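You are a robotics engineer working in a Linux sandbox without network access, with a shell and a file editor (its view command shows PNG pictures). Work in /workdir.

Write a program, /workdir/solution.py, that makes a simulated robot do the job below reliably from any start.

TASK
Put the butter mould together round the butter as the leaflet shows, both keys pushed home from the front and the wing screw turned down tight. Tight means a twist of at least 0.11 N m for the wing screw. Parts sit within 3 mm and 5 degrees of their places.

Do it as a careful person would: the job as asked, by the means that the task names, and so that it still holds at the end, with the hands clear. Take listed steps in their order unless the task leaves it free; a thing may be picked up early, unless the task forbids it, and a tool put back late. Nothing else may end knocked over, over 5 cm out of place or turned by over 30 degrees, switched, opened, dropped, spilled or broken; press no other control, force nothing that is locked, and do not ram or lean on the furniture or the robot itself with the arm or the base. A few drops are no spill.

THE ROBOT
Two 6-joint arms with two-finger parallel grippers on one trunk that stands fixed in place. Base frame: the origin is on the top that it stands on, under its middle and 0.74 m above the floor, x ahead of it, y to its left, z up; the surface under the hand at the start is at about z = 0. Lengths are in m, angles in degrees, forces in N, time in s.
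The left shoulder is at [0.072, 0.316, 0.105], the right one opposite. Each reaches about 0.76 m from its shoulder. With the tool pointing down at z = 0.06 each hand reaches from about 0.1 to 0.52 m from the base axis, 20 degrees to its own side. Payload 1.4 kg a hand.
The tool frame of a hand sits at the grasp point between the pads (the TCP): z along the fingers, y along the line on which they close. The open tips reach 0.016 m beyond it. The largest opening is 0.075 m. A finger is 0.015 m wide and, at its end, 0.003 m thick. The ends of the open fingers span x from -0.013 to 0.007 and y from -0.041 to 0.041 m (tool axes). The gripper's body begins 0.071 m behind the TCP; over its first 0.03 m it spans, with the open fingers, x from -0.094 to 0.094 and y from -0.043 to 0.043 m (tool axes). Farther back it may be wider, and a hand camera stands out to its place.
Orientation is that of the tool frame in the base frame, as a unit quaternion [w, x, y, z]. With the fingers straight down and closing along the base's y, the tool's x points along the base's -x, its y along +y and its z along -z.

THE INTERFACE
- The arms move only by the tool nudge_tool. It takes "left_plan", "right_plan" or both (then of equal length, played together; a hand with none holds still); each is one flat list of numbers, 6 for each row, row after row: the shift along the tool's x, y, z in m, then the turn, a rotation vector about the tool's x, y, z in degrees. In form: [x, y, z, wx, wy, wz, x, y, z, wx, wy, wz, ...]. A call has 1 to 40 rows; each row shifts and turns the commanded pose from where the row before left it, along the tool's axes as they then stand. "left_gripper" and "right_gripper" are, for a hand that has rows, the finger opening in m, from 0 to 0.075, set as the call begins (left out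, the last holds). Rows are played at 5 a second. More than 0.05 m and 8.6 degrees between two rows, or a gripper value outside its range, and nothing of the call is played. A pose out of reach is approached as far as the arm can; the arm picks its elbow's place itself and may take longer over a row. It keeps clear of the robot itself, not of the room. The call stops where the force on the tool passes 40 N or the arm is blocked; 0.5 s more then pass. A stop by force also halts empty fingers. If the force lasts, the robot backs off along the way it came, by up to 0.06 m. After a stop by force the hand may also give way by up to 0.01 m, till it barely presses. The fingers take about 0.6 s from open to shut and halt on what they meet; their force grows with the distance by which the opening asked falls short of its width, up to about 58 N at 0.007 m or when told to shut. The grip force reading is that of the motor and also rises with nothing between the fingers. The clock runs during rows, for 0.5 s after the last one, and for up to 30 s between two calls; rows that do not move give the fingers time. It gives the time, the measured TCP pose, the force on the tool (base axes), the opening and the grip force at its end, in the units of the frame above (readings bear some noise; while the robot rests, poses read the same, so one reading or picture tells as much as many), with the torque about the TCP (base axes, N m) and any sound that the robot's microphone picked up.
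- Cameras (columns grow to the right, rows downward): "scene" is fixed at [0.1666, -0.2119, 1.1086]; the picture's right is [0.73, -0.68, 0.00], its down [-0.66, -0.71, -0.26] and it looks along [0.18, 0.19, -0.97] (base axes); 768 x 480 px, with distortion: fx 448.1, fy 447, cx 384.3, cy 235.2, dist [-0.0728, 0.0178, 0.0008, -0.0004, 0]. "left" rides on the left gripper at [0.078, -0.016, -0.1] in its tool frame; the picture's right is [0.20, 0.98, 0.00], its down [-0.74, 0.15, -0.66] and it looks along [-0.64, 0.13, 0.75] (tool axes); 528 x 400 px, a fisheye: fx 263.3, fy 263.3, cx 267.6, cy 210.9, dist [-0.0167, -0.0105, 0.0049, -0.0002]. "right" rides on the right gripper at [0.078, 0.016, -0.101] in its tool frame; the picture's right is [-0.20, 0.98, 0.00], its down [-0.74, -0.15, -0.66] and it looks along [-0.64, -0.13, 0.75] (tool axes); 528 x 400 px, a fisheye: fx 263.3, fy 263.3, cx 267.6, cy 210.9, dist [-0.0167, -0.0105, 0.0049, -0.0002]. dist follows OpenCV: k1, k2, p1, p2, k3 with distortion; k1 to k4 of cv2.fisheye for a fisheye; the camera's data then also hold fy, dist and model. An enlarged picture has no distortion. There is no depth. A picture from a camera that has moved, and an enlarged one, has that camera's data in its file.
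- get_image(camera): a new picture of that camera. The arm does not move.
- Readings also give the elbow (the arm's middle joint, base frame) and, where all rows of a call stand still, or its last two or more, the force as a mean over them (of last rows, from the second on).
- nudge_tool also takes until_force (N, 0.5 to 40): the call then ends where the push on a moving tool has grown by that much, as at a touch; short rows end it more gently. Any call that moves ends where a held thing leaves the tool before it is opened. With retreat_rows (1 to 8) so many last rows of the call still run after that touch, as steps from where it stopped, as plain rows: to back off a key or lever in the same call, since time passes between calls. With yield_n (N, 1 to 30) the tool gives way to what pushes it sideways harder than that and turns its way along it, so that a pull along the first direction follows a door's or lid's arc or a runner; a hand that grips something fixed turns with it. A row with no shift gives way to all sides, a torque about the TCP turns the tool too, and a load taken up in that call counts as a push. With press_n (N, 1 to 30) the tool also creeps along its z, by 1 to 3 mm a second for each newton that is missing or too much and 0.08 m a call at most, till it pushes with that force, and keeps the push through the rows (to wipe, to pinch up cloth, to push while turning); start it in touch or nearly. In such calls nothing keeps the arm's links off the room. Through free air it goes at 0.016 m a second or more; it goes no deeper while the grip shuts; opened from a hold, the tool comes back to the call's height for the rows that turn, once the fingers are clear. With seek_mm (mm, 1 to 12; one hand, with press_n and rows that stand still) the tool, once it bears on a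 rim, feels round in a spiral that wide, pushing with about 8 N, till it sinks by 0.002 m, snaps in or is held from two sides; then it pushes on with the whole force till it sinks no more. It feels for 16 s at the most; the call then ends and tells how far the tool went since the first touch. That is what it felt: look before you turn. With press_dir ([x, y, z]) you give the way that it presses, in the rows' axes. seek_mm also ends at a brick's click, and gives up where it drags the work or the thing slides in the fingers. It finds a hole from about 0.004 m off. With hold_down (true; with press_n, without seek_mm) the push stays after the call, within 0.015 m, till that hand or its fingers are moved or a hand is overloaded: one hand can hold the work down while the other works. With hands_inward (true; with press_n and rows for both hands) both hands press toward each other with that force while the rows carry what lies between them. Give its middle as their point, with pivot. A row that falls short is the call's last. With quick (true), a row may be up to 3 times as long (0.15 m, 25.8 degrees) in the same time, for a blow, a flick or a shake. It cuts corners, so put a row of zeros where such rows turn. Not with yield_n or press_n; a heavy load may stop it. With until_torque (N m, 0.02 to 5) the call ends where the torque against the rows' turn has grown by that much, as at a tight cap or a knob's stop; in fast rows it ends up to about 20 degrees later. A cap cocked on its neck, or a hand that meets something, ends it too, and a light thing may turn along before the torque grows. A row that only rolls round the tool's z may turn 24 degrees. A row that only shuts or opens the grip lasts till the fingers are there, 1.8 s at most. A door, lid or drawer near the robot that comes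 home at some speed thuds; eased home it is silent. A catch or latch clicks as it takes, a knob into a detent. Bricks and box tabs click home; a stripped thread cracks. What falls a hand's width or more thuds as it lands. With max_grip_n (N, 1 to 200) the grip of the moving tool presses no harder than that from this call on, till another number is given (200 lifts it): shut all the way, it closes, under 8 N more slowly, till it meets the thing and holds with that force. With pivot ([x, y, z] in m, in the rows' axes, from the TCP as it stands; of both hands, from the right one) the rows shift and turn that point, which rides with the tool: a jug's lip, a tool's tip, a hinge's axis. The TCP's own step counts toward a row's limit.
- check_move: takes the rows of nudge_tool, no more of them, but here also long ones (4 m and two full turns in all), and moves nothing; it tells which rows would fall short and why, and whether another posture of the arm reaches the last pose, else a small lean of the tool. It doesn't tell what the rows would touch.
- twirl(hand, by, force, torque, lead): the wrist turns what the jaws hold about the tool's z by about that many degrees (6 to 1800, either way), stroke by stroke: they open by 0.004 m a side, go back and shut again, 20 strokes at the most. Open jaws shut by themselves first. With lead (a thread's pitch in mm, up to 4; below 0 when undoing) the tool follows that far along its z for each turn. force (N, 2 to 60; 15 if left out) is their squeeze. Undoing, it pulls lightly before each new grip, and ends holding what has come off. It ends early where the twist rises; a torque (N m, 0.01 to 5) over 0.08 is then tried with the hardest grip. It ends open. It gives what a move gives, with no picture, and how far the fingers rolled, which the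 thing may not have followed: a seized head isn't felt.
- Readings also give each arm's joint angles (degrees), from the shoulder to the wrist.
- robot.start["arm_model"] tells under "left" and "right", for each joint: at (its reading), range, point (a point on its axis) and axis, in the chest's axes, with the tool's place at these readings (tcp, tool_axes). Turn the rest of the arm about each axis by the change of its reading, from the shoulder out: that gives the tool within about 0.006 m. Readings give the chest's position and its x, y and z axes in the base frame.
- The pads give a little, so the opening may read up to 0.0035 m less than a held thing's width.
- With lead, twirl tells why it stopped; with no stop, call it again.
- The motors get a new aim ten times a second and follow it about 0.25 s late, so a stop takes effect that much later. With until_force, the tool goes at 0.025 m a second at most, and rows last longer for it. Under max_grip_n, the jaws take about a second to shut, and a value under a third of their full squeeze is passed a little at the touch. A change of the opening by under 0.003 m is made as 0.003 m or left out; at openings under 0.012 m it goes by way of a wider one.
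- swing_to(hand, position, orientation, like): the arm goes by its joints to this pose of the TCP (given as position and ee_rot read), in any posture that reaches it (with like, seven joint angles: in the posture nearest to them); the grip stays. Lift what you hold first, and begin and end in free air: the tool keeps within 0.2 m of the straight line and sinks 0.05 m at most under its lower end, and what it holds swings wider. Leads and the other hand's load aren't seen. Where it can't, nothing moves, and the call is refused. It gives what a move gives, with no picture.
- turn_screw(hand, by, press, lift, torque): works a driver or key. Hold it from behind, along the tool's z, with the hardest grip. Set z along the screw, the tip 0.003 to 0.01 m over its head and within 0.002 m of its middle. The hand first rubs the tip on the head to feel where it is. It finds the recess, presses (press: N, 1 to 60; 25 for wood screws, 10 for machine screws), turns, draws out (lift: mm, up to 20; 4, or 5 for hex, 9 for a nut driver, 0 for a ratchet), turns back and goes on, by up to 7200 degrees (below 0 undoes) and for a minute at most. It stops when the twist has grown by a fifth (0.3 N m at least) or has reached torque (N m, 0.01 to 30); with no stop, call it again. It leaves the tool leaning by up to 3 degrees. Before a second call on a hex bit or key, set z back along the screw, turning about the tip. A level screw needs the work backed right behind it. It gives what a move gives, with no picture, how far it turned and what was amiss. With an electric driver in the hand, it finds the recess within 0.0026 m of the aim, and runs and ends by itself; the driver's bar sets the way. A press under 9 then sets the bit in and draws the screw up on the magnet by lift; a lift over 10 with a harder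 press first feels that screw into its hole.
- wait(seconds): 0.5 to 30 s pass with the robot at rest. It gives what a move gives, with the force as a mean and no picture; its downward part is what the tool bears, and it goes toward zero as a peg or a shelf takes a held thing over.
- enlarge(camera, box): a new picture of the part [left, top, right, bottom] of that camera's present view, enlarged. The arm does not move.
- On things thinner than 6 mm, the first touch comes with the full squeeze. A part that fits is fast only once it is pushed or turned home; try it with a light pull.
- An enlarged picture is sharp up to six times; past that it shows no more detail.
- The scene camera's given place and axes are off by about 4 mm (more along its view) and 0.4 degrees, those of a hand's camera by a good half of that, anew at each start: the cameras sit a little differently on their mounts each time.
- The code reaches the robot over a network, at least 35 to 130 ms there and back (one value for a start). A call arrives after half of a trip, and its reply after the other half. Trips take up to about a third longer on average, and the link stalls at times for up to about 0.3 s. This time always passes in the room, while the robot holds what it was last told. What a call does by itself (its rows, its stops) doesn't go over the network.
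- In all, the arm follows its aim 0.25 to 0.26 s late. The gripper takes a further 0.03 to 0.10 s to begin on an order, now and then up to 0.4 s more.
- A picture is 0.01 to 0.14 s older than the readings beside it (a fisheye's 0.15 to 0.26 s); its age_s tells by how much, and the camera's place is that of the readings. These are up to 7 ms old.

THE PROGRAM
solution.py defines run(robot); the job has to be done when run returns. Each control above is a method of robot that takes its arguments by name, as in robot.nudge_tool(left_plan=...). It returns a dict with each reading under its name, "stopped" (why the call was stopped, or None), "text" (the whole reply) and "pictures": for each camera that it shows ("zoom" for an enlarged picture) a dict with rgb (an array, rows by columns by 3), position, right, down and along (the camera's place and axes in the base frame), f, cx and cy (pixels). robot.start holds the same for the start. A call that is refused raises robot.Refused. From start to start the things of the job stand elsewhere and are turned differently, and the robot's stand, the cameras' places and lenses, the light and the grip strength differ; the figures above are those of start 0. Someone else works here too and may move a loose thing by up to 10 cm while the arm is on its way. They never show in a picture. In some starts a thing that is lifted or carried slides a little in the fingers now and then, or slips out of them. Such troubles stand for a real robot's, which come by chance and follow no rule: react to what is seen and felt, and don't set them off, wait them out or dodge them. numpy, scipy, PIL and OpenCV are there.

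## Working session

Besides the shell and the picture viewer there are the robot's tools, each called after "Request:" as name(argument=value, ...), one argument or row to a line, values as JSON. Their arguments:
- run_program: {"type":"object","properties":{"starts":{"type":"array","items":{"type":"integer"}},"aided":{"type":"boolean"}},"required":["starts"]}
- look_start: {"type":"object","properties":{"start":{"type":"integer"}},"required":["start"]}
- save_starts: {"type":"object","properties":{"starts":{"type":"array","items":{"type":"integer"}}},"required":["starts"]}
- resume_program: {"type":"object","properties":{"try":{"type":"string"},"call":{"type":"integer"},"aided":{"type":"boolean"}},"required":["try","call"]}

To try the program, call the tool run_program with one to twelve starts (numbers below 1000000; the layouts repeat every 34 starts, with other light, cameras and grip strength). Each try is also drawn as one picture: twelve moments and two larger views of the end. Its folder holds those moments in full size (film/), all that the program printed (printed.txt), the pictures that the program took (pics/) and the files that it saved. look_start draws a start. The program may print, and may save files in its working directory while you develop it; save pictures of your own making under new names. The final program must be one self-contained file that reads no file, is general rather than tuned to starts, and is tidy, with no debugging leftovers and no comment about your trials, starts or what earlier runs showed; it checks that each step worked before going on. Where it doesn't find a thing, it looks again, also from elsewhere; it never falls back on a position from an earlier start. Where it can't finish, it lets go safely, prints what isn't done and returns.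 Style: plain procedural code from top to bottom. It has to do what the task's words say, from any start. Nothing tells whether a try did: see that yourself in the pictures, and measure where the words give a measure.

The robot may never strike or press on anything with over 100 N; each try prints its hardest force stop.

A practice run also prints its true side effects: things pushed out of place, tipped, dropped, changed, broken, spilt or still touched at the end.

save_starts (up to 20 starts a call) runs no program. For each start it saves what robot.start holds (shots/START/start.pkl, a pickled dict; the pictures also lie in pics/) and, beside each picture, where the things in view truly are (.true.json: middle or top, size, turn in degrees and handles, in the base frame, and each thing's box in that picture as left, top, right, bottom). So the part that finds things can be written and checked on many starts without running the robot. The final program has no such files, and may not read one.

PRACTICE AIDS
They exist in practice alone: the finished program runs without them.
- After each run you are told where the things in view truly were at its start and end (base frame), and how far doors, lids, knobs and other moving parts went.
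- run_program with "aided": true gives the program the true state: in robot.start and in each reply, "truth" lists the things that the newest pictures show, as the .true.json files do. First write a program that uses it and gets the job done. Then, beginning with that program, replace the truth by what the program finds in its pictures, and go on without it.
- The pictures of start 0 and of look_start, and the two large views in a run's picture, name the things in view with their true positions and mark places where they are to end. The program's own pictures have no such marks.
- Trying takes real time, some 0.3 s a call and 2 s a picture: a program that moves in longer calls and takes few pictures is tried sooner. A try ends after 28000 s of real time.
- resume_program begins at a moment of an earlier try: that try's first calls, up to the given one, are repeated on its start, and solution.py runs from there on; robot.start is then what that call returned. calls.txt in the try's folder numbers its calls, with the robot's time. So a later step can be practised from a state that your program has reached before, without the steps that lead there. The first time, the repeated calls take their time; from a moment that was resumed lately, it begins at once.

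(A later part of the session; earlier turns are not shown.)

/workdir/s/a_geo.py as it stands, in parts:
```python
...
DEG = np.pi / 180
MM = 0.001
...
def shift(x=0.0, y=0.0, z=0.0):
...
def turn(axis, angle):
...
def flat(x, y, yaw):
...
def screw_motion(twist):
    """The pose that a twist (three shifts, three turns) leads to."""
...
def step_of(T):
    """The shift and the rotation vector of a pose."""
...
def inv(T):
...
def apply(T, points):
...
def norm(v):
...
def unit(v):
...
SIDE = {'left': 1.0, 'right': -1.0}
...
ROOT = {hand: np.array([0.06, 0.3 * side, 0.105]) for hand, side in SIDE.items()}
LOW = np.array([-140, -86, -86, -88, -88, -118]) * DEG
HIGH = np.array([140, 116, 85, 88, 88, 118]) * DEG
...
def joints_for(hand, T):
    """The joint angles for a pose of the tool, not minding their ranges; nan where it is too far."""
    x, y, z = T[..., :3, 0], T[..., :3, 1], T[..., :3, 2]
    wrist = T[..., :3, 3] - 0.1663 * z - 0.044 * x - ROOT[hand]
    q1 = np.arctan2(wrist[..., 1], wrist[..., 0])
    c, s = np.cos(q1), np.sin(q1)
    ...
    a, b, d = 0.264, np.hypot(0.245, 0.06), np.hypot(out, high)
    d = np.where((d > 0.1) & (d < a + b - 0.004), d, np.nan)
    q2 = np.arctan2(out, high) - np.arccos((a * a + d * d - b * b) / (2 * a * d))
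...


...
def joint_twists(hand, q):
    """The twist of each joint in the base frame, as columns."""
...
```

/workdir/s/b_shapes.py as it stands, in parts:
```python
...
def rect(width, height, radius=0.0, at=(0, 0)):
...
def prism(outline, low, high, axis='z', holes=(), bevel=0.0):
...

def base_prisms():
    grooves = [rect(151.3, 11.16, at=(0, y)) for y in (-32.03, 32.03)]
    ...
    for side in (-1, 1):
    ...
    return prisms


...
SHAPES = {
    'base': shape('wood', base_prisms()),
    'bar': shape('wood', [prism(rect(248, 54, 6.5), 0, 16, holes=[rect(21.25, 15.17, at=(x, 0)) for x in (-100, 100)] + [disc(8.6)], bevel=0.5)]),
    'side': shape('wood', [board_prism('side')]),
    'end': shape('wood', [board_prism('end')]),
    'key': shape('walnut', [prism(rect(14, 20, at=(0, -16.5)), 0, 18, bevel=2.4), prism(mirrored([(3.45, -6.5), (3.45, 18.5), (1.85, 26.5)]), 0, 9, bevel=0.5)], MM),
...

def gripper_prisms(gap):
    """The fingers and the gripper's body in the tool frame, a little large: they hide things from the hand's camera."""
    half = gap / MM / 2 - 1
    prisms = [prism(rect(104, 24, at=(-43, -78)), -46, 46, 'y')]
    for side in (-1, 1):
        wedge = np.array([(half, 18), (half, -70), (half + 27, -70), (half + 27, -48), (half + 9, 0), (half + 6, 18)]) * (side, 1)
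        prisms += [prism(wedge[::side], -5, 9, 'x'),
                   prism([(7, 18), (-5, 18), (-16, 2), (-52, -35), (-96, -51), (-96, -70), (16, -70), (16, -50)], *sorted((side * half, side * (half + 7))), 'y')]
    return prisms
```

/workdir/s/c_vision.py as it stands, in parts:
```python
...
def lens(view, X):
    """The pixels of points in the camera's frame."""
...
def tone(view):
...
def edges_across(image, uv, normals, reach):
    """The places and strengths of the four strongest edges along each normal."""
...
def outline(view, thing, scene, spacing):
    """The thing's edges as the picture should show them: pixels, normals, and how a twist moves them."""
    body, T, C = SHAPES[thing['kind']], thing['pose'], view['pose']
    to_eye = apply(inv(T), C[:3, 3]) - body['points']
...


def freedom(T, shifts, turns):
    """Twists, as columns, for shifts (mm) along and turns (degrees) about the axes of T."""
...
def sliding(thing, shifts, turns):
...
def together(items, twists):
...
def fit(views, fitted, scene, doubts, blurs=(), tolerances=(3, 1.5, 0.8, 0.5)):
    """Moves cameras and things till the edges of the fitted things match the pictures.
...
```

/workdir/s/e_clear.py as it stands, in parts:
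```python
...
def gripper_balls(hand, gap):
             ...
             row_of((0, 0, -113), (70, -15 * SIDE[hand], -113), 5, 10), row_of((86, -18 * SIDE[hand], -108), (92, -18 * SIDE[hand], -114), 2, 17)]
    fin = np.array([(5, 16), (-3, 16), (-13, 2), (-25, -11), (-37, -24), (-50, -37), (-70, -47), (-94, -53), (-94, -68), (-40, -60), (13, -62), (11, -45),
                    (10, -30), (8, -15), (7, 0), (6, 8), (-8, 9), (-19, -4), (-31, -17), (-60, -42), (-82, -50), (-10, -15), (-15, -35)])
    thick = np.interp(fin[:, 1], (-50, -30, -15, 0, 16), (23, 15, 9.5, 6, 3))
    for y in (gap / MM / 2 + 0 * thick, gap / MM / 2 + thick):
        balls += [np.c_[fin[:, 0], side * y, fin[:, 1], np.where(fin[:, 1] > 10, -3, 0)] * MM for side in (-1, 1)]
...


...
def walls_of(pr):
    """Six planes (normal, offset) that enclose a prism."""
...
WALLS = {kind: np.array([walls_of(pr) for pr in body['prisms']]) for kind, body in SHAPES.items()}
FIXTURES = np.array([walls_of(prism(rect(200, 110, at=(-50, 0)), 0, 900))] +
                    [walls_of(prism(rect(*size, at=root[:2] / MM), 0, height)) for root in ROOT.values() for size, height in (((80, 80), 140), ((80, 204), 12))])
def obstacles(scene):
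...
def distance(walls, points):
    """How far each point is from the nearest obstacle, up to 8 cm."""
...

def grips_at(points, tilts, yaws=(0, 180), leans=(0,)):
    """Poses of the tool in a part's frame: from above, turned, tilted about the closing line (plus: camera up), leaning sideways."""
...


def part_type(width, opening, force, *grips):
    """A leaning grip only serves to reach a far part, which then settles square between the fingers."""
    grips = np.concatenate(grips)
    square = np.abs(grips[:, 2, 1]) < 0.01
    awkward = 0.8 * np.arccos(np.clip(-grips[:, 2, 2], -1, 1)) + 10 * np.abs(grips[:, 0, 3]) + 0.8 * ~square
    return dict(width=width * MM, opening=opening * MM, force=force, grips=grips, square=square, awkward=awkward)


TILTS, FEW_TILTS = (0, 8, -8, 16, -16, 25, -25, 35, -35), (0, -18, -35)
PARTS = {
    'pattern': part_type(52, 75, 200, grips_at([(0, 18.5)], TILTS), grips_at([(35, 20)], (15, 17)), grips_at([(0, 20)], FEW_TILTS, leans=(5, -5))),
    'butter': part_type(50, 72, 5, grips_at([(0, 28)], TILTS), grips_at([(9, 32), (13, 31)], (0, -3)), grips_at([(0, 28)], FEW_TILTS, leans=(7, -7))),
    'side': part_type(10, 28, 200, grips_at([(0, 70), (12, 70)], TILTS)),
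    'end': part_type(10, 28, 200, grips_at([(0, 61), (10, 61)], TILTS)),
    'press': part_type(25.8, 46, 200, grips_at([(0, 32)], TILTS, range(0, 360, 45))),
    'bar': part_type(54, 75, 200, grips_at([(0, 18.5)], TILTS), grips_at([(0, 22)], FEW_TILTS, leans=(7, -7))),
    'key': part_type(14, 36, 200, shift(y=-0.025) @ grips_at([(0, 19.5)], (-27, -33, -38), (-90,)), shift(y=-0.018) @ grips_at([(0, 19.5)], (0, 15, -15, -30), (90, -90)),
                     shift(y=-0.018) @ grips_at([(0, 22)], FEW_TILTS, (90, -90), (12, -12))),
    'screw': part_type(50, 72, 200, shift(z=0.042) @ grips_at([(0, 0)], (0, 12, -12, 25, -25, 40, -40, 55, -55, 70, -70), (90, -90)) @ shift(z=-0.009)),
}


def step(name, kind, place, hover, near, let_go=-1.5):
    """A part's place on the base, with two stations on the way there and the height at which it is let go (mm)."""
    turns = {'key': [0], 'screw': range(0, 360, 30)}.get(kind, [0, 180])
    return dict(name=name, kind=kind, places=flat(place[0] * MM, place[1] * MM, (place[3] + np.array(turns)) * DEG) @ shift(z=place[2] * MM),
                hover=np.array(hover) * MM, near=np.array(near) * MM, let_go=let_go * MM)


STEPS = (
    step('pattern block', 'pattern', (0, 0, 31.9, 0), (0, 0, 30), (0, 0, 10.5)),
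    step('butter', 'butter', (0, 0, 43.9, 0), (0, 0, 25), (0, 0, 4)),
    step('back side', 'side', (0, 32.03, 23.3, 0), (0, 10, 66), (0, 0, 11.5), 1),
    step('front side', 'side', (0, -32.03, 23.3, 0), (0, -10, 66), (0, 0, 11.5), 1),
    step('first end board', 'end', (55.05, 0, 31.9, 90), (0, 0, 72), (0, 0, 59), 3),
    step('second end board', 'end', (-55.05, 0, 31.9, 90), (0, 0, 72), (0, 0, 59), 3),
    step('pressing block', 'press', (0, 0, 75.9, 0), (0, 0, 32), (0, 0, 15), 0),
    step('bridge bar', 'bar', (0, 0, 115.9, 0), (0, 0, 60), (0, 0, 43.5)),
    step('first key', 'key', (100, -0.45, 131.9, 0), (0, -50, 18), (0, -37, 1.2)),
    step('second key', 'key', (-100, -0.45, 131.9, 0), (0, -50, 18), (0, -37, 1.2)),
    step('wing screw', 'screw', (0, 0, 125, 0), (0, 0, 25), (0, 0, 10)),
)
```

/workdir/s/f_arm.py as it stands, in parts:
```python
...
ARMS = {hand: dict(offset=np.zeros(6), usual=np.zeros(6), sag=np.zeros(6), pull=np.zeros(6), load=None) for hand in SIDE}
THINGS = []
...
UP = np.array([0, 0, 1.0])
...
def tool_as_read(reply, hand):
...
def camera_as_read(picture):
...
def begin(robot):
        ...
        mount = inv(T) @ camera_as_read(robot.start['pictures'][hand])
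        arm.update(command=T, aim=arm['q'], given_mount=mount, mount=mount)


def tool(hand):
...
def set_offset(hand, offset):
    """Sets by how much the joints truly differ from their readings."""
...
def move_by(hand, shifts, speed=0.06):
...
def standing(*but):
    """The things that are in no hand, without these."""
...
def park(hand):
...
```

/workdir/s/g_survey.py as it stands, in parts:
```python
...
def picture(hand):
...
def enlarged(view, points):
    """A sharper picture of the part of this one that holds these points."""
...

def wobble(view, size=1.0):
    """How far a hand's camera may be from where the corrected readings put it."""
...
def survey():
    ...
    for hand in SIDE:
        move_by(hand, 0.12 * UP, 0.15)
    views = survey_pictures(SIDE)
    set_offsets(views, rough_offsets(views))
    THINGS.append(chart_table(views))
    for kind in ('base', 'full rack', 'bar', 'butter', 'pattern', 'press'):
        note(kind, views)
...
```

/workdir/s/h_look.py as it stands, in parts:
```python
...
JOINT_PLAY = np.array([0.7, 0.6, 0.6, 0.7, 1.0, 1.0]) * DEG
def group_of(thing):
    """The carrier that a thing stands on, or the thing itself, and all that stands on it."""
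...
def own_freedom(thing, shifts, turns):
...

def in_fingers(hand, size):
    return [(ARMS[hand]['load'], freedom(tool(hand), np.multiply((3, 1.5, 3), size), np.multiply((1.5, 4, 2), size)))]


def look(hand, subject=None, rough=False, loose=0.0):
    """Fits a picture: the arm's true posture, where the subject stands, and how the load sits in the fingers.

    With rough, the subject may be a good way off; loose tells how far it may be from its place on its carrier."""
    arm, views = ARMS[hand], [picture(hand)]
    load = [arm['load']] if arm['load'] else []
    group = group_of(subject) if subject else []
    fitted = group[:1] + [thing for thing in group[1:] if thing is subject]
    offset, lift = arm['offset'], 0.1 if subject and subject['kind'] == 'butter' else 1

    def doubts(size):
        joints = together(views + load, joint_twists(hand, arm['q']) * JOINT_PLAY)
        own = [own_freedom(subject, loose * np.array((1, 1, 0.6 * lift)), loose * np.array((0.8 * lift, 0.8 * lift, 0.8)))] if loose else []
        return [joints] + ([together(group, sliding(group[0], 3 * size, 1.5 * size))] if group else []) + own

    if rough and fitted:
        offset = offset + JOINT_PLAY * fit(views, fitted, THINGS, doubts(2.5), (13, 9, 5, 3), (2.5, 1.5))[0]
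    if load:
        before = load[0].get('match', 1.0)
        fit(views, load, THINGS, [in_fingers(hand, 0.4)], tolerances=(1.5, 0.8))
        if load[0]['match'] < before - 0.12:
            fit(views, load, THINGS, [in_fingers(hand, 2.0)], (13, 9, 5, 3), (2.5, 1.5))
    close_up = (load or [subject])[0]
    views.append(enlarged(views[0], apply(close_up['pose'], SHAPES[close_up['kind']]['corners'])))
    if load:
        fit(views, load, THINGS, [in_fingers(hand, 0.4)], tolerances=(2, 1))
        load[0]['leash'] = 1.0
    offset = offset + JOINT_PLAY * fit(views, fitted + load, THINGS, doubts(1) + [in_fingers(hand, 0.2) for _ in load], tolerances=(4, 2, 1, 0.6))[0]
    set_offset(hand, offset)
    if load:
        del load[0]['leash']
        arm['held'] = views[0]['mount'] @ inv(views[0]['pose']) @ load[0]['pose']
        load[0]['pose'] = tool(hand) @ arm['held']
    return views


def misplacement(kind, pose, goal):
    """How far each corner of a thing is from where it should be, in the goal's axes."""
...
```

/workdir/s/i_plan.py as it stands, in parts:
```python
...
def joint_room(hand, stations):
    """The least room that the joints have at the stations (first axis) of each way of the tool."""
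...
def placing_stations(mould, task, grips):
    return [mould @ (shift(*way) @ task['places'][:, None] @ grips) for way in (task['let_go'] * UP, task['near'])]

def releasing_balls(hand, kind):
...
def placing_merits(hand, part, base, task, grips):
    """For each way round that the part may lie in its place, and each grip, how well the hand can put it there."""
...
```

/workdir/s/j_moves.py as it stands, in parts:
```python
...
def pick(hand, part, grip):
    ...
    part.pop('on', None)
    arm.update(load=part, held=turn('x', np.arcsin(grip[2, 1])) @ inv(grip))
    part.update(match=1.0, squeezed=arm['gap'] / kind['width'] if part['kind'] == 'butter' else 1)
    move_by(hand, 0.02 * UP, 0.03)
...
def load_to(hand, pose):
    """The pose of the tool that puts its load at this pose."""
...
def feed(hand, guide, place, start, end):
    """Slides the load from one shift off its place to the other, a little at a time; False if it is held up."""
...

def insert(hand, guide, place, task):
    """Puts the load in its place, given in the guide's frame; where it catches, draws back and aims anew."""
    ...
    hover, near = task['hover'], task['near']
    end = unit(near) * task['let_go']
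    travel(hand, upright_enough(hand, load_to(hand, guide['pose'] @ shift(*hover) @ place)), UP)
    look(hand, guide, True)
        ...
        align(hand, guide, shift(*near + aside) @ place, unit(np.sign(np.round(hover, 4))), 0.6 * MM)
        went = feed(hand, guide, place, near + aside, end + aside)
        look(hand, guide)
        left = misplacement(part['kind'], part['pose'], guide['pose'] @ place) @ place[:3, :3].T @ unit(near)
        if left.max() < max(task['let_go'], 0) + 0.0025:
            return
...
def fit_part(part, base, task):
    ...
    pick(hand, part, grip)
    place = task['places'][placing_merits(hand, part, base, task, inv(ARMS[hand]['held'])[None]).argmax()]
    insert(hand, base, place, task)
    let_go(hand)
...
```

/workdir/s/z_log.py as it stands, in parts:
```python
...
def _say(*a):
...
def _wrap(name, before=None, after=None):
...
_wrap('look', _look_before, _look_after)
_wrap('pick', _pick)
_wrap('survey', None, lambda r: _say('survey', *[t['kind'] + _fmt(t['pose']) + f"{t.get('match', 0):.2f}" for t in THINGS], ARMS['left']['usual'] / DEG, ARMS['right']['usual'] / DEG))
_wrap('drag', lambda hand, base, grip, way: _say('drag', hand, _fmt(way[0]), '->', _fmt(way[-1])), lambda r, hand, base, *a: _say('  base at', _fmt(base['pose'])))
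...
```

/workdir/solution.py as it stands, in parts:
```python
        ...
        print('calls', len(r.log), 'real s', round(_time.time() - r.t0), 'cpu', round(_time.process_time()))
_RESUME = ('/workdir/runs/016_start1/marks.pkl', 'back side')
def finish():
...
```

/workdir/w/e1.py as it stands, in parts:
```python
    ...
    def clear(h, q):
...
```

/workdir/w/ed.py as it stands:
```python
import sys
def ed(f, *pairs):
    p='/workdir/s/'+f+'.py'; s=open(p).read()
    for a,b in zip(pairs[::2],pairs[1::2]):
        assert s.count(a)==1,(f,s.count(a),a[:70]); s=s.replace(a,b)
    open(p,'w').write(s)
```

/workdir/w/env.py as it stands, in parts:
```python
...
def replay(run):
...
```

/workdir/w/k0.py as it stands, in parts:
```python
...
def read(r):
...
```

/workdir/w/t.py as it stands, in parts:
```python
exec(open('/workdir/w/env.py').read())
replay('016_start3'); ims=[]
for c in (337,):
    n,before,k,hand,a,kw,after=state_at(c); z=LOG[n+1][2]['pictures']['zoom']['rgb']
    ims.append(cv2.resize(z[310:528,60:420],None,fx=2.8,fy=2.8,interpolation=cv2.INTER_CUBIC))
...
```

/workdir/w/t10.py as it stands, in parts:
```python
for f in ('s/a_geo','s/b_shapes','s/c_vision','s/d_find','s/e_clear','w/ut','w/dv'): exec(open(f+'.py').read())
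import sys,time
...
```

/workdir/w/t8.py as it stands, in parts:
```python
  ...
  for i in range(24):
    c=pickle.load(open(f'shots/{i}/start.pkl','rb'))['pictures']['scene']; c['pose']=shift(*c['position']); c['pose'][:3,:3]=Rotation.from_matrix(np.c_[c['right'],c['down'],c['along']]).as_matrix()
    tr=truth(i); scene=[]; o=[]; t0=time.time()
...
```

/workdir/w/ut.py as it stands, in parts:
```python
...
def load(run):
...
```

View /workdir/w/a.png

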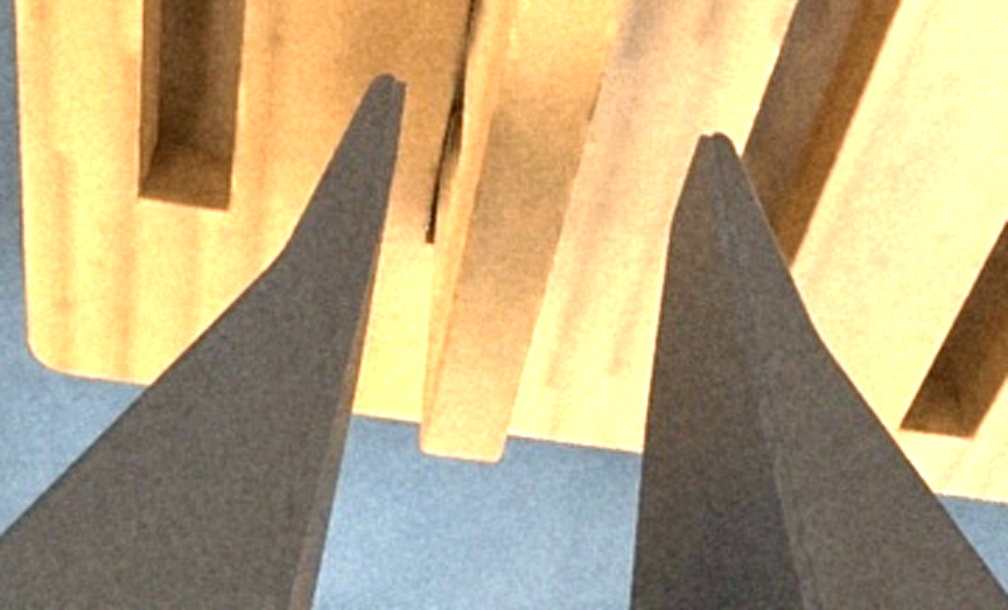

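```bash
cd /workdir; cat > w/t15.py <<'E'
exec(open('/workdir/w/env.py').read())
def wire(line):
    line=np.array(line)*MM; pts=[np.linspace(a,b,int(norm(b-a)/(0.5*MM))+2)[1:-1] for a,b in zip(line,line[1:])]
    P=np.vstack(pts); A=np.vstack([np.tile(unit(b-a),(len(p),1)) for a,b,p in zip(line,line[1:],pts)]); N=np.tile(UP,(len(P),1))
    return dict(points=P,along=A,n1=N,n2=N,bevel=np.zeros(len(P)),smooth=np.zeros(len(P),bool),outward=0*N,colour='robot',prisms=[])
V=[]
def add(pic,mount,gap,key): V.append(dict(pic,pose=mount.copy(),given=mount,gap=gap,key=key))
for i in range(24):
    s=pickle.load(open(f'shots/{i}/start.pkl','rb'))
    for h in SIDE: add(s['pictures'][h],inv(tool_as_read(s,h))@camera_as_read(s['pictures'][h]),.075,(i,h))
for run in ('016_start1','016_start3','016_start4','016_start6','012_start7','012_start17'):
    replay(run); n0={}
    for n,before,k,hand,a,kw,after in STATES:
        A=before[0][hand]
        if A['gap']>.07 and not A['load'] and n0.get(hand,0)<3:
            n0[hand]=n0.get(hand,0)+1; add(LOG[n+1][2]['pictures']['zoom'],A['given_mount'],A['gap'],(run,hand))
W=np.array([(10,20,-35),(8,8.5,-12),(5.5,3,15),(5,0,16),(-3,0,16),(-13,0,2),(-30,0,-16)],float)
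def fingers(v): return [dict(kind='finger',pose=np.diag([1.,s,1,1])@shift(y=v['gap']/2)) for s in (1,-1)]
keys=sorted({v['key'] for v in V},key=str)
for it in range(4):
    SHAPES['finger']=wire(W); obs=[]
    for v in V:
        F=fingers(v); v['pose']=v['given'].copy()
        fit([v],F,[],[[(v,freedom(np.eye(4),(3,3,3),(0,0,0)))]],(9,5,3),(3,1.5,1))
        v['m']=np.mean([f['match'] for f in F]); v['d']=(v['pose']-v['given'])[:3,3]
        for f in F:
            o=outline(v,f,[],3)
            if len(o['uv'])<5: continue
            pl,pw=edges_across(tone(v),o['uv'],o['normals'],6 if it<2 else 4); ok=pw[:,0]>.25
            if ok.any(): obs.append((v,f['pose'],(o['uv']+o['normals']*pl[:,:1])[ok]))
    free=np.ones(W.shape,bool); free[3:,1]=False; free[0,2]=free[-1,2]=False; free[3:5,2]=False
    def res(x):
        Wn=W.copy(); Wn[free]=x[:free.sum()]; D=x[free.sum():].reshape(-1,3); out=[(Wn-W)[free]/3,D.ravel()/6]
        L=np.vstack([np.linspace(a,b,3,endpoint=False) for a,b in zip(Wn,Wn[1:])]+[Wn[-1]])*MM
        for v,T,p in obs:
            u=lens(v,apply(inv(shift(*D[keys.index(v['key'])]*MM)@v['given'])@T,L)); e=np.diff(u,axis=0); w=p[:,None]-u[:-1]
            t=np.clip((w*e).sum(-1)/(e*e).sum(-1),0,1); d=norm(w-t[...,None]*e); k=d.argmin(1); i=np.arange(len(p))
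            out.append(d[i,k]*np.sign(w[i,k,0]*e[k,1]-w[i,k,1]*e[k,0])/(v['f']/263)**.5)
        return np.concatenate(out)
    x0=np.r_[W[free],np.ravel([np.mean([v['d'] for v in V if v['key']==k],0) for k in keys])/MM]
    r=least_squares(res,x0,loss='cauchy',f_scale=.5,max_nfev=7); W[free]=r.x[:free.sum()]; D=r.x[free.sum():].reshape(-1,3)
    print(np.round(W,1).tolist(),'res',np.median(np.abs(r.fun)).round(2),'D',D.mean(0),D.std(0),'m',np.percentile([v['m'] for v in V],(5,50)),flush=True)
for k,d in zip(keys,D):
    if isinstance(k[0],str): print(k,d,D[keys.index((int(k[0].split('start')[1]),k[1]))])
E
timeout 570 python3 w/t15.py
```

```text
[[8.4, 18.0, -35.0], [9.3, 7.1, -11.4], [8.5, 2.8, 15.6], [5.7, 0.0, 16.0], [-2.9, 0.0, 16.0], [-14.4, 0.0, 3.1], [-28.1, 0.0, -16.0]] res 0.19 D [2.98 0.34 0.95] [1.86 1.52 2.45] m [0.56 0.67]
[[8.8, 17.4, -35.0], [8.9, 7.2, -11.1], [8.9, 2.2, 16.5], [7.8, 0.0, 16.0], [-2.6, 0.0, 16.0], [-14.4, 0.0, 3.0], [-27.7, 0.0, -16.0]] res 0.14 D [2.86 0.36 0.59] [1.9  1.52 2.5 ] m [0.76 0.9 ]
[[8.9, 17.2, -35.0], [8.9, 7.2, -11.0], [8.8, 2.3, 16.4], [7.8, 0.0, 16.0], [-2.6, 0.0, 16.0], [-14.4, 0.0, 3.0], [-27.6, 0.0, -16.0]] res 0.14 D [2.86 0.35 0.58] [1.88 1.51 2.49] m [0.82 0.92]
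[[8.9, 17.2, -35.0], [8.8, 7.2, -11.0], [8.8, 2.3, 16.3], [7.8, 0.0, 16.0], [-2.6, 0.0, 16.0], [-14.4, 0.0, 2.9], [-27.6, 0.0, -16.0]] res 0.14 D [2.82 0.35 0.54] [1.88 1.52 2.51] m [0.82 0.92]
('012_start17', 'left') [ 2.9  -1.85 -0.25] [ 2.81 -1.77  0.33]
('012_start7', 'left') [ 6.82  2.77 -2.89] [ 6.75  2.87 -2.62]
('012_start7', 'right') [2.3  0.29 0.18] [2.2  0.29 0.4 ]
('016_start1', 'left') [ 3.52 -1.18  1.08] [ 3.32 -0.96  1.23]
('016_start1', 'right') [ 4.58  1.79 -2.39] [ 4.44  1.81 -2.05]
('016_start3', 'left') [4.17 0.22 1.13] [4.18 0.32 0.93]
('016_start3', 'right') [ 2.94 -0.58 -2.44] [ 2.81 -0.58 -2.03]
('016_start4', 'left') [ 4.89 -0.47  2.65] [ 4.84 -0.28  2.55]
('016_start4', 'right') [ 1.11 -0.3  -2.84] [ 1.02 -0.35 -1.89]
('016_start6', 'left') [ 3.93 -1.68 -2.64] [ 3.82 -1.48 -2.38]
```

```bash
cd /workdir; ./tr 016_start6 400 | awk '/STEP first end/{f=1} /STEP second/{f=0} f' | sed 's/l base m[^|]*| load//' | grep -B1 -A1 -E "feed|pick|gap|STOP" | head -40; python3 - <<'E'
exec(open('/workdir/w/env.py').read())
log=load('016_start4')
for n,kw,r,t in log[-2:]: print(n,r if isinstance(r,str) else [l for l in r['text'].split('\n') if not l.startswith(('left_w','right','chest','left_f','left_g','left_e'))])
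E
```

```text
 215 STEP first end board
 215 pick left end (298.3,525.5,5.0,-67.9) grip [0. 0. 61.] tilt -8 lean 0
 218 l end m0.75/289 shift [-4. 1.7 -1.3]
 221 l end m0.78/382 shift [0. -0.1 0.2]
 223 gap 9.1
 227 l | load m0.75/261 slip [-0.2 -1.9 1.9] [-0.1 -0.2 0.1]
--
 246  m0.74/264 off [-0.3 0.1 59.1] [-0.1 0.6 -0.]
 253 feed True [-0.9 -0.3 -1.8]
 255  m0.86/215 off [-1.5 -0.4 5.7] [-0.6 1. 0.1]
--
 271  m0.77/260 off [-0.3 -0.2 59.4] [-0.2 0.4 0.]
 278 feed True [-1.1 1.1 -1.6]
 280  m0.87/209 off [-1.2 -0.2 5.6] [-0.6 0.3 0.2]
--
 287  m0.77/259 off [-1. -0.9 59.5] [-0.3 0.2 0.2]
 294 feed True [-1.1 1.3 -3.3]
 296  m0.86/202 off [-2.4 0.3 6.7] [-0.3 0.2 -0.2]
--
 315  m0.71/269 off [2.4 0.2 58.7] [0.3 -0.8 0.2]
 322 feed True [-1.2 -0.2 -2.]
 324  m0.83/219 off [-1.6 -0.5 5.9] [-0.5 1.9 -0.6]
--
 340  m0.78/261 off [3. 0.3 58.] [-0. -0.2 -0.2]
 347 feed True [-2.7 0.7 0.6]
 349  m0.88/210 off [-0.1 -0.2 3.] [-0.4 0.7 -0.1]
enlarge ['2.24 times; it has an f, cx and cy of its own']
nudge_tool ['t: 400.8', 'left_position: [0.5074, 0.0595, 0.2568]', 'left_joint angles: [22.3, 42.9, 0.0, 20.1, 77.4, 74.7, 12.1]', "left hand out of reach, approached as far as the arm can: row 27 (row 27: the arm can't take that pose from this posture; short by 0.022 m and 7.0 degrees)", "left joints allow a turn about the tool's z of: [30.0, -10.0]"]
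```

```bash
cd /workdir; cat > w/t.py <<'E'
exec(open('/workdir/w/ed.py').read())
ed('a_geo',"[-140, -86, -86,","[-140, -86, -68,","a + b - 0.004","a + b - 0.0001")
ed('b_shapes',
'''def base_prisms():''','''def wire(corners):
    """A shape that is only a line, such as an outline that is always seen from the same side."""
    corners = np.array(corners) * MM
    points = np.vstack([np.linspace(a, b, int(norm(b - a) / (0.5 * MM)), endpoint=False) for a, b in zip(corners, corners[1:])])
    normals = np.tile((0, 0, 1.0), (len(points), 1))
    return dict(points=points, along=unit(np.diff(points, axis=0, append=corners[-1:])), n1=normals, n2=normals, outward=normals,
                bevel=np.zeros(len(points)), smooth=np.zeros(len(points), bool), colour='robot')


def base_prisms():''',
'''def gripper_prisms(gap):
    """The fingers and the gripper's body in the tool frame, a little large: they hide things from the hand's camera."""
    half = gap / MM / 2 - 1
''','''FINGER = wire([(6.3, 17.2, -35.2), (6.2, 7.2, -11.2), (6.2, 2.3, 16.1), (5.2, 0, 15.8), (-5.2, 0, 15.8), (-17, 0, 2.7), (-30.2, 0, -16.2)])


def gripper_prisms(gap):
    """The fingers and the gripper's body in the tool frame, a little large: they hide things from the hand's camera."""
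    half = gap / MM / 2 - 0.5
''',
"[(half, 18), (half, -70), (half + 27, -70), (half + 27, -48), (half + 9, 0), (half + 6, 18)]","[(half, 17), (half, -70), (half + 25, -70), (half + 25, -48), (half + 9, -11), (half + 4, 17)]",
"prism(wedge[::side], -5, 9, 'x')","prism(wedge[::side], -5, 7.5, 'x')",
"[(7, 18), (-5, 18), (-16, 2), (-52, -35), (-96, -51), (-96, -70), (16, -70), (16, -50)], *sorted((side * half, side * (half + 7)))","[(7, 17), (-6, 17), (-18, 3), (-52, -35), (-96, -51), (-96, -70), (7, -70)], *sorted((side * half, side * (half + 4)))")
ed('c_vision',"body, T, C = SHAPES[thing['kind']], thing['pose'], view['pose']","body, T, C = SHAPES.get(thing['kind'], FINGER), thing['pose'], view['pose']")
ed('e_clear',
'''    fin = np.array([(5, 16), (-3, 16), (-13, 2), (-25, -11), (-37, -24), (-50, -37), (-70, -47), (-94, -53), (-94, -68), (-40, -60), (13, -62), (11, -45),
                    (10, -30), (8, -15), (7, 0), (6, 8), (-8, 9), (-19, -4), (-31, -17), (-60, -42), (-82, -50), (-10, -15), (-15, -35)])
    thick = np.interp(fin[:, 1], (-50, -30, -15, 0, 16), (23, 15, 9.5, 6, 3))
''','''    fin = np.array([(5, 16), (-5, 16), (-17, 3), (-26, -10), (-37, -24), (-50, -37), (-70, -47), (-94, -53), (-94, -68), (-40, -60), (11, -62), (9, -45),
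                    (7, -30), (7, -15), (7, 0), (6, 8), (-11, 9), (-21, -4), (-31, -17), (-60, -42), (-82, -50), (-10, -15), (-15, -35)])
    thick = np.interp(fin[:, 1], (-50, -11, 16), (23, 7.2, 2.5))
''',
'''FIXTURES =''','''WALLS['butter'] = np.array([walls_of(prism(rect(95, 50), 0, 35.5))])
FIXTURES =''',
'''def grips_at(points, tilts, yaws=(0, 180), leans=(0,)):''','''def grips_at(points, tilts, yaws=(0, 180), leans=(0,)):''',
'''def part_type(width, opening, force, *grips):
    """A leaning grip only serves to reach a far part, which then settles square between the fingers."""
    grips = np.concatenate(grips)
    square = np.abs(grips[:, 2, 1]) < 0.01
    awkward = 0.8 * np.arccos(np.clip(-grips[:, 2, 2], -1, 1)) + 10 * np.abs(grips[:, 0, 3]) + 0.8 * ~square
    return dict(width=width * MM, opening=opening * MM, force=force, grips=grips, square=square, awkward=awkward)
''','''def part_type(width, opening, force, *ranked):
    """Grips come with a cost. A leaning grip only serves to reach a far part, which then settles square between the fingers."""
    grips = np.concatenate([grips for _, grips in ranked])
    awkward = np.concatenate([np.full(len(grips), cost) for cost, grips in ranked]) + 0.8 * np.arccos(np.clip(-grips[:, 2, 2], -1, 1))
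    return dict(width=width * MM, opening=opening * MM, force=force, grips=grips, square=np.abs(grips[:, 2, 1]) < 0.01, awkward=awkward)
''')
p='/workdir/s/e_clear.py'; s=open(p).read(); s=s[:s.index('PARTS = {')]+'''PARTS = {
    'pattern': part_type(52, 75, 200, (0, grips_at([(0, 18)], TILTS)), (0.35, grips_at([(35, 20)], (15, 17))), (0.8, grips_at([(0, 20)], FEW_TILTS, leans=(5, -5)))),
    'butter': part_type(50, 72, 5, (0, grips_at([(0, 23)], TILTS)), (0.15, grips_at([(0, 28)], TILTS)), (0.3, grips_at([(9, 32), (13, 31)], (0, -3))),
                        (0.8, grips_at([(0, 28)], FEW_TILTS, leans=(7, -7)))),
    'side': part_type(10, 28, 200, (0, grips_at([(68, 56)], TILTS)), (0.9, grips_at([(0, 68), (12, 68)], TILTS))),
    'end': part_type(10, 28, 200, (0, grips_at([(0, 51)], TILTS)), (0.1, grips_at([(10, 51)], TILTS)), (0.5, grips_at([(0, 58), (10, 58)], TILTS))),
    'press': part_type(25.8, 46, 200, (0, grips_at([(0, 29)], TILTS, range(0, 360, 45))), (0.3, grips_at([(0, 33)], TILTS, range(0, 360, 45)))),
    'bar': part_type(54, 75, 200, (0, grips_at([(0, 18)], TILTS)), (0.8, grips_at([(0, 22)], FEW_TILTS, leans=(7, -7)))),
    'key': part_type(14, 36, 200, (0, shift(y=-0.025) @ grips_at([(0, 19.5)], (-27, -33, -38), (-90,))), (0, shift(y=-0.018) @ grips_at([(0, 19)], (0, 15, -15, -30), (90, -90))),
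                     (0.8, shift(y=-0.018) @ grips_at([(0, 22)], FEW_TILTS, (90, -90), (12, -12)))),
    'screw': part_type(50, 72, 200, (0, shift(z=0.042) @ grips_at([(0, 0)], (0, 12, -12, 25, -25, 40, -40, 55, -55, 70, -70), (90, -90)) @ shift(z=-0.006))),
}


def step(name, kind, place, hover, near, let_go=(-1.5, -1.5)):
    """A part's place on the base, with two stations on the way there and the least and most height at which it is let go (mm)."""
    turns = {'key': [0], 'screw': range(0, 360, 30)}.get(kind, [0, 180])
    return dict(name=name, kind=kind, places=flat(place[0] * MM, place[1] * MM, (place[3] + np.array(turns)) * DEG) @ shift(z=place[2] * MM),
                hover=np.array(hover) * MM, near=np.array(near) * MM, let_go=np.array(let_go) * MM)


STEPS = (
    step('pattern block', 'pattern', (0, 0, 31.9, 0), (0, 0, 30), (0, 0, 10.5), (-1, 0)),
    step('butter', 'butter', (0, 0, 43.9, 0), (0, 0, 25), (0, 0, 4)),
    step('back side', 'side', (0, 32.03, 23.3, 0), (0, 10, 66), (0, 0, 12), (1, 4.5)),
    step('front side', 'side', (0, -32.03, 23.3, 0), (0, -10, 66), (0, 0, 12), (1, 4.5)),
    step('first end board', 'end', (55.05, 0, 31.9, 90), (0, 0, 72), (0, 0, 59), (3, 16)),
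    step('second end board', 'end', (-55.05, 0, 31.9, 90), (0, 0, 72), (0, 0, 59), (3, 16)),
    step('pressing block', 'press', (0, 0, 75.9, 0), (0, 0, 32), (0, 0, 16), (0, 3)),
    step('bridge bar', 'bar', (0, 0, 115.9, 0), (0, 0, 60), (0, 0, 44), (-1, 2)),
    step('first key', 'key', (100, -0.45, 131.9, 0), (0, -50, 18), (0, -37, 1.2)),
    step('second key', 'key', (-100, -0.45, 131.9, 0), (0, -50, 18), (0, -37, 1.2)),
    step('wing screw', 'screw', (0, 0, 125, 0), (0, 0, 25), (0, 0, 10)),
)
'''; open(p,'w').write(s)
ed('g_survey',
'''def wobble(view''','''def measure_mount(hand):
    """Finds from the open fingers, seen against the table, how the camera sits on the hand."""
    arm, view = ARMS[hand], picture(hand)
    fingers = [dict(kind='finger', pose=tool(hand) @ np.diag((1, side, 1, 1)) @ shift(y=arm['gap'] / 2)) for side in (-1, 1)]
    views = [view] + [enlarged(view, apply(finger['pose'], FINGER['points'])) for finger in fingers]
    for each in views:
        del each['gripper']
    fit(views[:1], fingers, [], [together(views, freedom(tool(hand), (3, 3, 3), (0, 0, 0)))], (9, 5, 3), (2, 1))
    fit(views, fingers, [], [together(views, freedom(tool(hand), (2, 2, 2), (0.2, 0.2, 0.2)))], tolerances=(2, 1, 0.6))
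    if min(finger['match'] for finger in fingers) > 0.6:
        arm['mount'] = inv(tool(hand)) @ view['pose']


def wobble(view''',
'''        move_by(hand, 0.12 * UP, 0.15)
    views =''','''        move_by(hand, 0.12 * UP, 0.15)
    for hand in SIDE:
        park(hand)
        measure_mount(hand)
    views =''')
p='/workdir/s/h_look.py'; s=open(p).read(); s=s[:s.index('def in_fingers')]+'''def in_fingers(hand, size):
    """The ways in which the load can slide and swivel between the pads; a round boss can also spin."""
    load = ARMS[hand]['load']
    spin = freedom(load['pose'], (0, 0, 0), (0, 0, 3 * size * (load['kind'] == 'press')))
    return [(load, np.c_[freedom(tool(hand), (3 * size, 0, 3 * size), (0, 3 * size, 0)), spin])]


def find_load(hand, view):
    """Follows the load in the fingers, and searches for it if it has slid."""
    load = ARMS[hand]['load']
    load['pose'], usual = tool(hand) @ ARMS[hand]['seat'], load['match']
    start, found = load['pose'], []
    for size, drop in ((0.5, 0), (1.5, 0), (1.5, 0.008), (1.5, 0.016)):
        load['pose'] = shift(z=-drop) @ start
        fit([view], [load], THINGS, [in_fingers(hand, size)], (9, 5, 3) if size > 1 else (), (2, 1.2, 0.8))
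        found.append((load['match'] + 0.04 * (size < 1) - 2 * drop, load['pose']))
        if size < 1 and load['match'] > usual - 0.04:
            break
    load['pose'] = max(found, key=lambda pair: pair[0])[1]


def look(hand, subject=None, rough=False, loose=0.0):
    """Fits a picture: the arm's true posture, where the subject stands, and how the load sits in the fingers.

    With rough, the subject may be a good way off; loose tells how far it may be from its place on its carrier."""
    arm, views = ARMS[hand], [picture(hand)]
    load = [arm['load']] if arm['load'] else []
    group = group_of(subject) if subject else []
    fitted = group[:1] + [thing for thing in group[1:] if thing is subject]
    offset, lift = arm['offset'], 0.1 if subject and subject['kind'] == 'butter' else 1

    def doubts(size):
        joints = together(views + load, joint_twists(hand, arm['q']) * JOINT_PLAY)
        own = [own_freedom(subject, loose * np.array((1, 1, 0.6 * lift)), loose * np.array((0.8 * lift, 0.8 * lift, 0.8)))] if loose else []
        return [joints] + ([together(group, sliding(group[0], 3 * size, 1.5 * size))] if group else []) + own

    close_up = (load or [subject])[0]
    if rough and fitted and not load:
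        offset = offset + JOINT_PLAY * fit(views, fitted, THINGS, doubts(2.5), (13, 9, 5, 3), (2.5, 1.5))[0]
    corners = apply(close_up['pose'], SHAPES[close_up['kind']]['corners'])
    views.append(enlarged(views[0], np.vstack([corners, corners - 0.012 * UP])))
    in_hand, askew = [], freedom(tool(hand), (0, 0.3, 0), (0.3, 0, 0.3))
    if load:
        find_load(hand, views[1])
        if rough and fitted:
            offset = offset + JOINT_PLAY * fit(views[:1], fitted, THINGS, [doubt for doubt in doubts(2.5)], (13, 9, 5, 3), (2.5, 1.5))[0]
        load[0]['leash'], in_hand = 1.0, [in_fingers(hand, 0.2), [(load[0], askew)]]
    x = fit(views, fitted + load, THINGS, doubts(1) + in_hand, tolerances=(4, 2, 1, 0.6))
    set_offset(hand, offset + JOINT_PLAY * x[0])
    if load:
        del load[0]['leash']
        from_tool = views[0]['mount'] @ inv(views[0]['pose'])
        arm.update(held=from_tool @ load[0]['pose'], seat=from_tool @ screw_motion(-askew @ x[-1]) @ load[0]['pose'])
        load[0]['pose'] = tool(hand) @ arm['held']
    return views


'''+s[s.index('def misplacement'):]; open(p,'w').write(s.replace("[doubt for doubt in doubts(2.5)]","doubts(2.5)"))
ed('i_plan',"(task['let_go'] * UP, task['near'])","(task['let_go'][1] * UP, task['near'])")
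ed('j_moves',
"    arm.update(load=part, held=turn('x', np.arcsin(grip[2, 1])) @ inv(grip))\n","    arm['load'] = part\n    arm['held'] = arm['seat'] = turn('x', np.arcsin(grip[2, 1])) @ inv(grip)\n",
'''def insert(hand''','''def let_go_height(hand, pose, task):
    """How far above this pose the load has to be let go for the fingers to keep clear."""
    heights = np.linspace(*task['let_go'], 14)
    balls = releasing_balls(hand, task['kind'])
    spare = distance(obstacles(standing()), apply(load_to(hand, shift(z=heights) @ pose), balls[:, :3])) - balls[:, 3]
    return heights[np.argmax(np.r_[spare.min(1)[:-1] > 2.5 * MM, True])]


def insert(hand''',
"    end = unit(near) * task['let_go']\n","",
"        went = feed(hand, guide, place, near + aside, end + aside)\n","        height = let_go_height(hand, guide['pose'] @ place, task)\n        feed(hand, guide, place, near + aside, unit(near) * height + aside)\n",
"max(task['let_go'], 0) + 0.0025","max(height, 0) + 0.0025",
"    place = task['places'][placing_merits(hand, part, base, task, inv(ARMS[hand]['held'])[None]).argmax()]\n",
"    place = task['places'][joint_room(hand, placing_stations(base['pose'], task, grip[None]))[:, 0].argmax()]\n",
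)
ed('j_moves',"    place = task['places'][joint_room(hand, placing_stations(base['pose'], task, grip[None]))[:, 0].argmax()]\n","    place = task['places'][placing_merits(hand, part, base, task, grip[None]).argmax()]\n")
ed('z_log',"_wrap('pick', _pick)","_wrap('pick', _pick)\n_wrap('measure_mount', None, lambda r, hand: _say('mount', step_of(ARMS[hand]['mount'] @ inv(ARMS[hand]['given_mount'])) * np.r_[[1e3] * 3, [1 / DEG] * 3]))")
E
python3 w/t.py; ./mk; grep -n "let_go\b" s/*.py | grep -v "def let_go" | cut -c1-150 | head; python3 w/t13.py 0 1 2 3 4 5 6 7 > w/o1 & python3 w/t13.py 8 9 10 11 12 13 14 15 > w/o2; wait; cat w/o1 w/o2
```

```text
s/e_clear.py:113:def step(name, kind, place, hover, near, let_go=(-1.5, -1.5)):
s/e_clear.py:117:                hover=np.array(hover) * MM, near=np.array(near) * MM, let_go=np.array(let_go) * MM)
s/i_plan.py:25:    return [mould @ (shift(*way) @ task['places'][:, None] @ grips) for way in (task['let_go'][1] * UP, task['near'])]
s/j_moves.py:86:    let_go(hand)
s/j_moves.py:124:    heights = np.linspace(*task['let_go'], 14)
s/j_moves.py:174:    let_go(hand)
0 (442,229,38)->(382,229,58) n4 legs[np.int32(2)] 11s | pat:L but:l44L sid:L sid:L end:L end:L pre:rL bar:L key:L key:L scr:L 13s
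1 (418,166,-81)->(358,146,-61) n4 legs[np.int32(3)] 10s | pat:L but:l44L sid:L sid:L end:L end:L pre:R bar:lL key:L key:rL scr:L 12s
2 (439,104,-88)->(359,124,-88) n5 legs[np.int32(3)] 9s | pat:L but:r44L sid:L sid:L end:L end:L pre:L bar:L key:R key:rL scr:L 10s
3 (427,103,-163)->(287,163,127) n8 legs[np.int32(7)] 4s | pat:R but:r5L sid:L sid:L end:L end:L pre:R bar:L key:L key:rL scr:L 6s
4 (408,111,-89)->(348,111,-59) n4 legs[np.int32(3)] 6s | pat:R but:r5L sid:L sid:L end:L end:L pre:L bar:L key:rR key:R scr:L 7s
5 (406,105,-103)->(386,105,-103) n2 legs[np.int32(3)] 5s | pat:rL but:r44L sid:L sid:L end:L end:L pre:R bar:L key:rR key:rL scr:L 8s
6 (423,238,91)->(443,278,-119) n16 legs[np.int32(4)] 5s | pat:L but:L sid:L sid:L end:L end:L pre:L bar:L key:L key:L scr:L 5s
7 (388,151,90)->(368,171,90) n2 legs[np.int32(6)] 9s | pat:L but:r44L sid:L sid:L end:L end:L pre:R bar:L key:L key:rL scr:L 11s
8 (420,253,-99)->(420,233,-79) n3 legs[np.int32(3)] 7s | pat:rL but:L sid:L sid:L end:L end:L pre:L bar:L key:L key:L scr:L 8s
9 (443,208,-87)-> n0 legs[] 7s | pat:rL but:r5L sid:L sid:L end:L end:L pre:rL bar:L key:L key:L scr:L 9s
10 (239,51,71)->(199,31,101) n4 legs[np.int32(10)] 6s | pat:R but:R sid:L sid:L end:L end:L pre:R bar:L key:lL key:R scr:L 7s
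11 (370,297,-94)->(370,277,-74) n3 legs[np.int32(7)] 8s | pat:L but:l5L sid:L sid:L end:L end:L pre:L bar:L key:L key:L scr:L 9s
12 (399,36,91)->(319,56,81) n5 legs[np.int32(6)] 9s | pat:rL but:R sid:L sid:L end:L end:L pre:R bar:L key:lL key:R scr:L 11s
13 (477,284,-16)->(397,244,-66) n6 legs[np.int32(3)] 7s | pat:rL but:r5L sid:L sid:L end:L end:L pre:L bar:L key:L key:L scr:L 10s
14 (464,195,20)->(444,195,-80) n11 legs[np.int32(2)] 7s | pat:lL but:l44L sid:L sid:L end:L end:L pre:rL bar:L key:L key:rL scr:L 9s
15 (445,181,-95)->(425,161,-85) n2 legs[np.int32(3)] 6s | pat:L but:l44L sid:L sid:L end:L end:L pre:rL bar:L key:rL key:rL scr:L 9s
```

```bash
cd /workdir; ./mk
```

```text
(no output)
```

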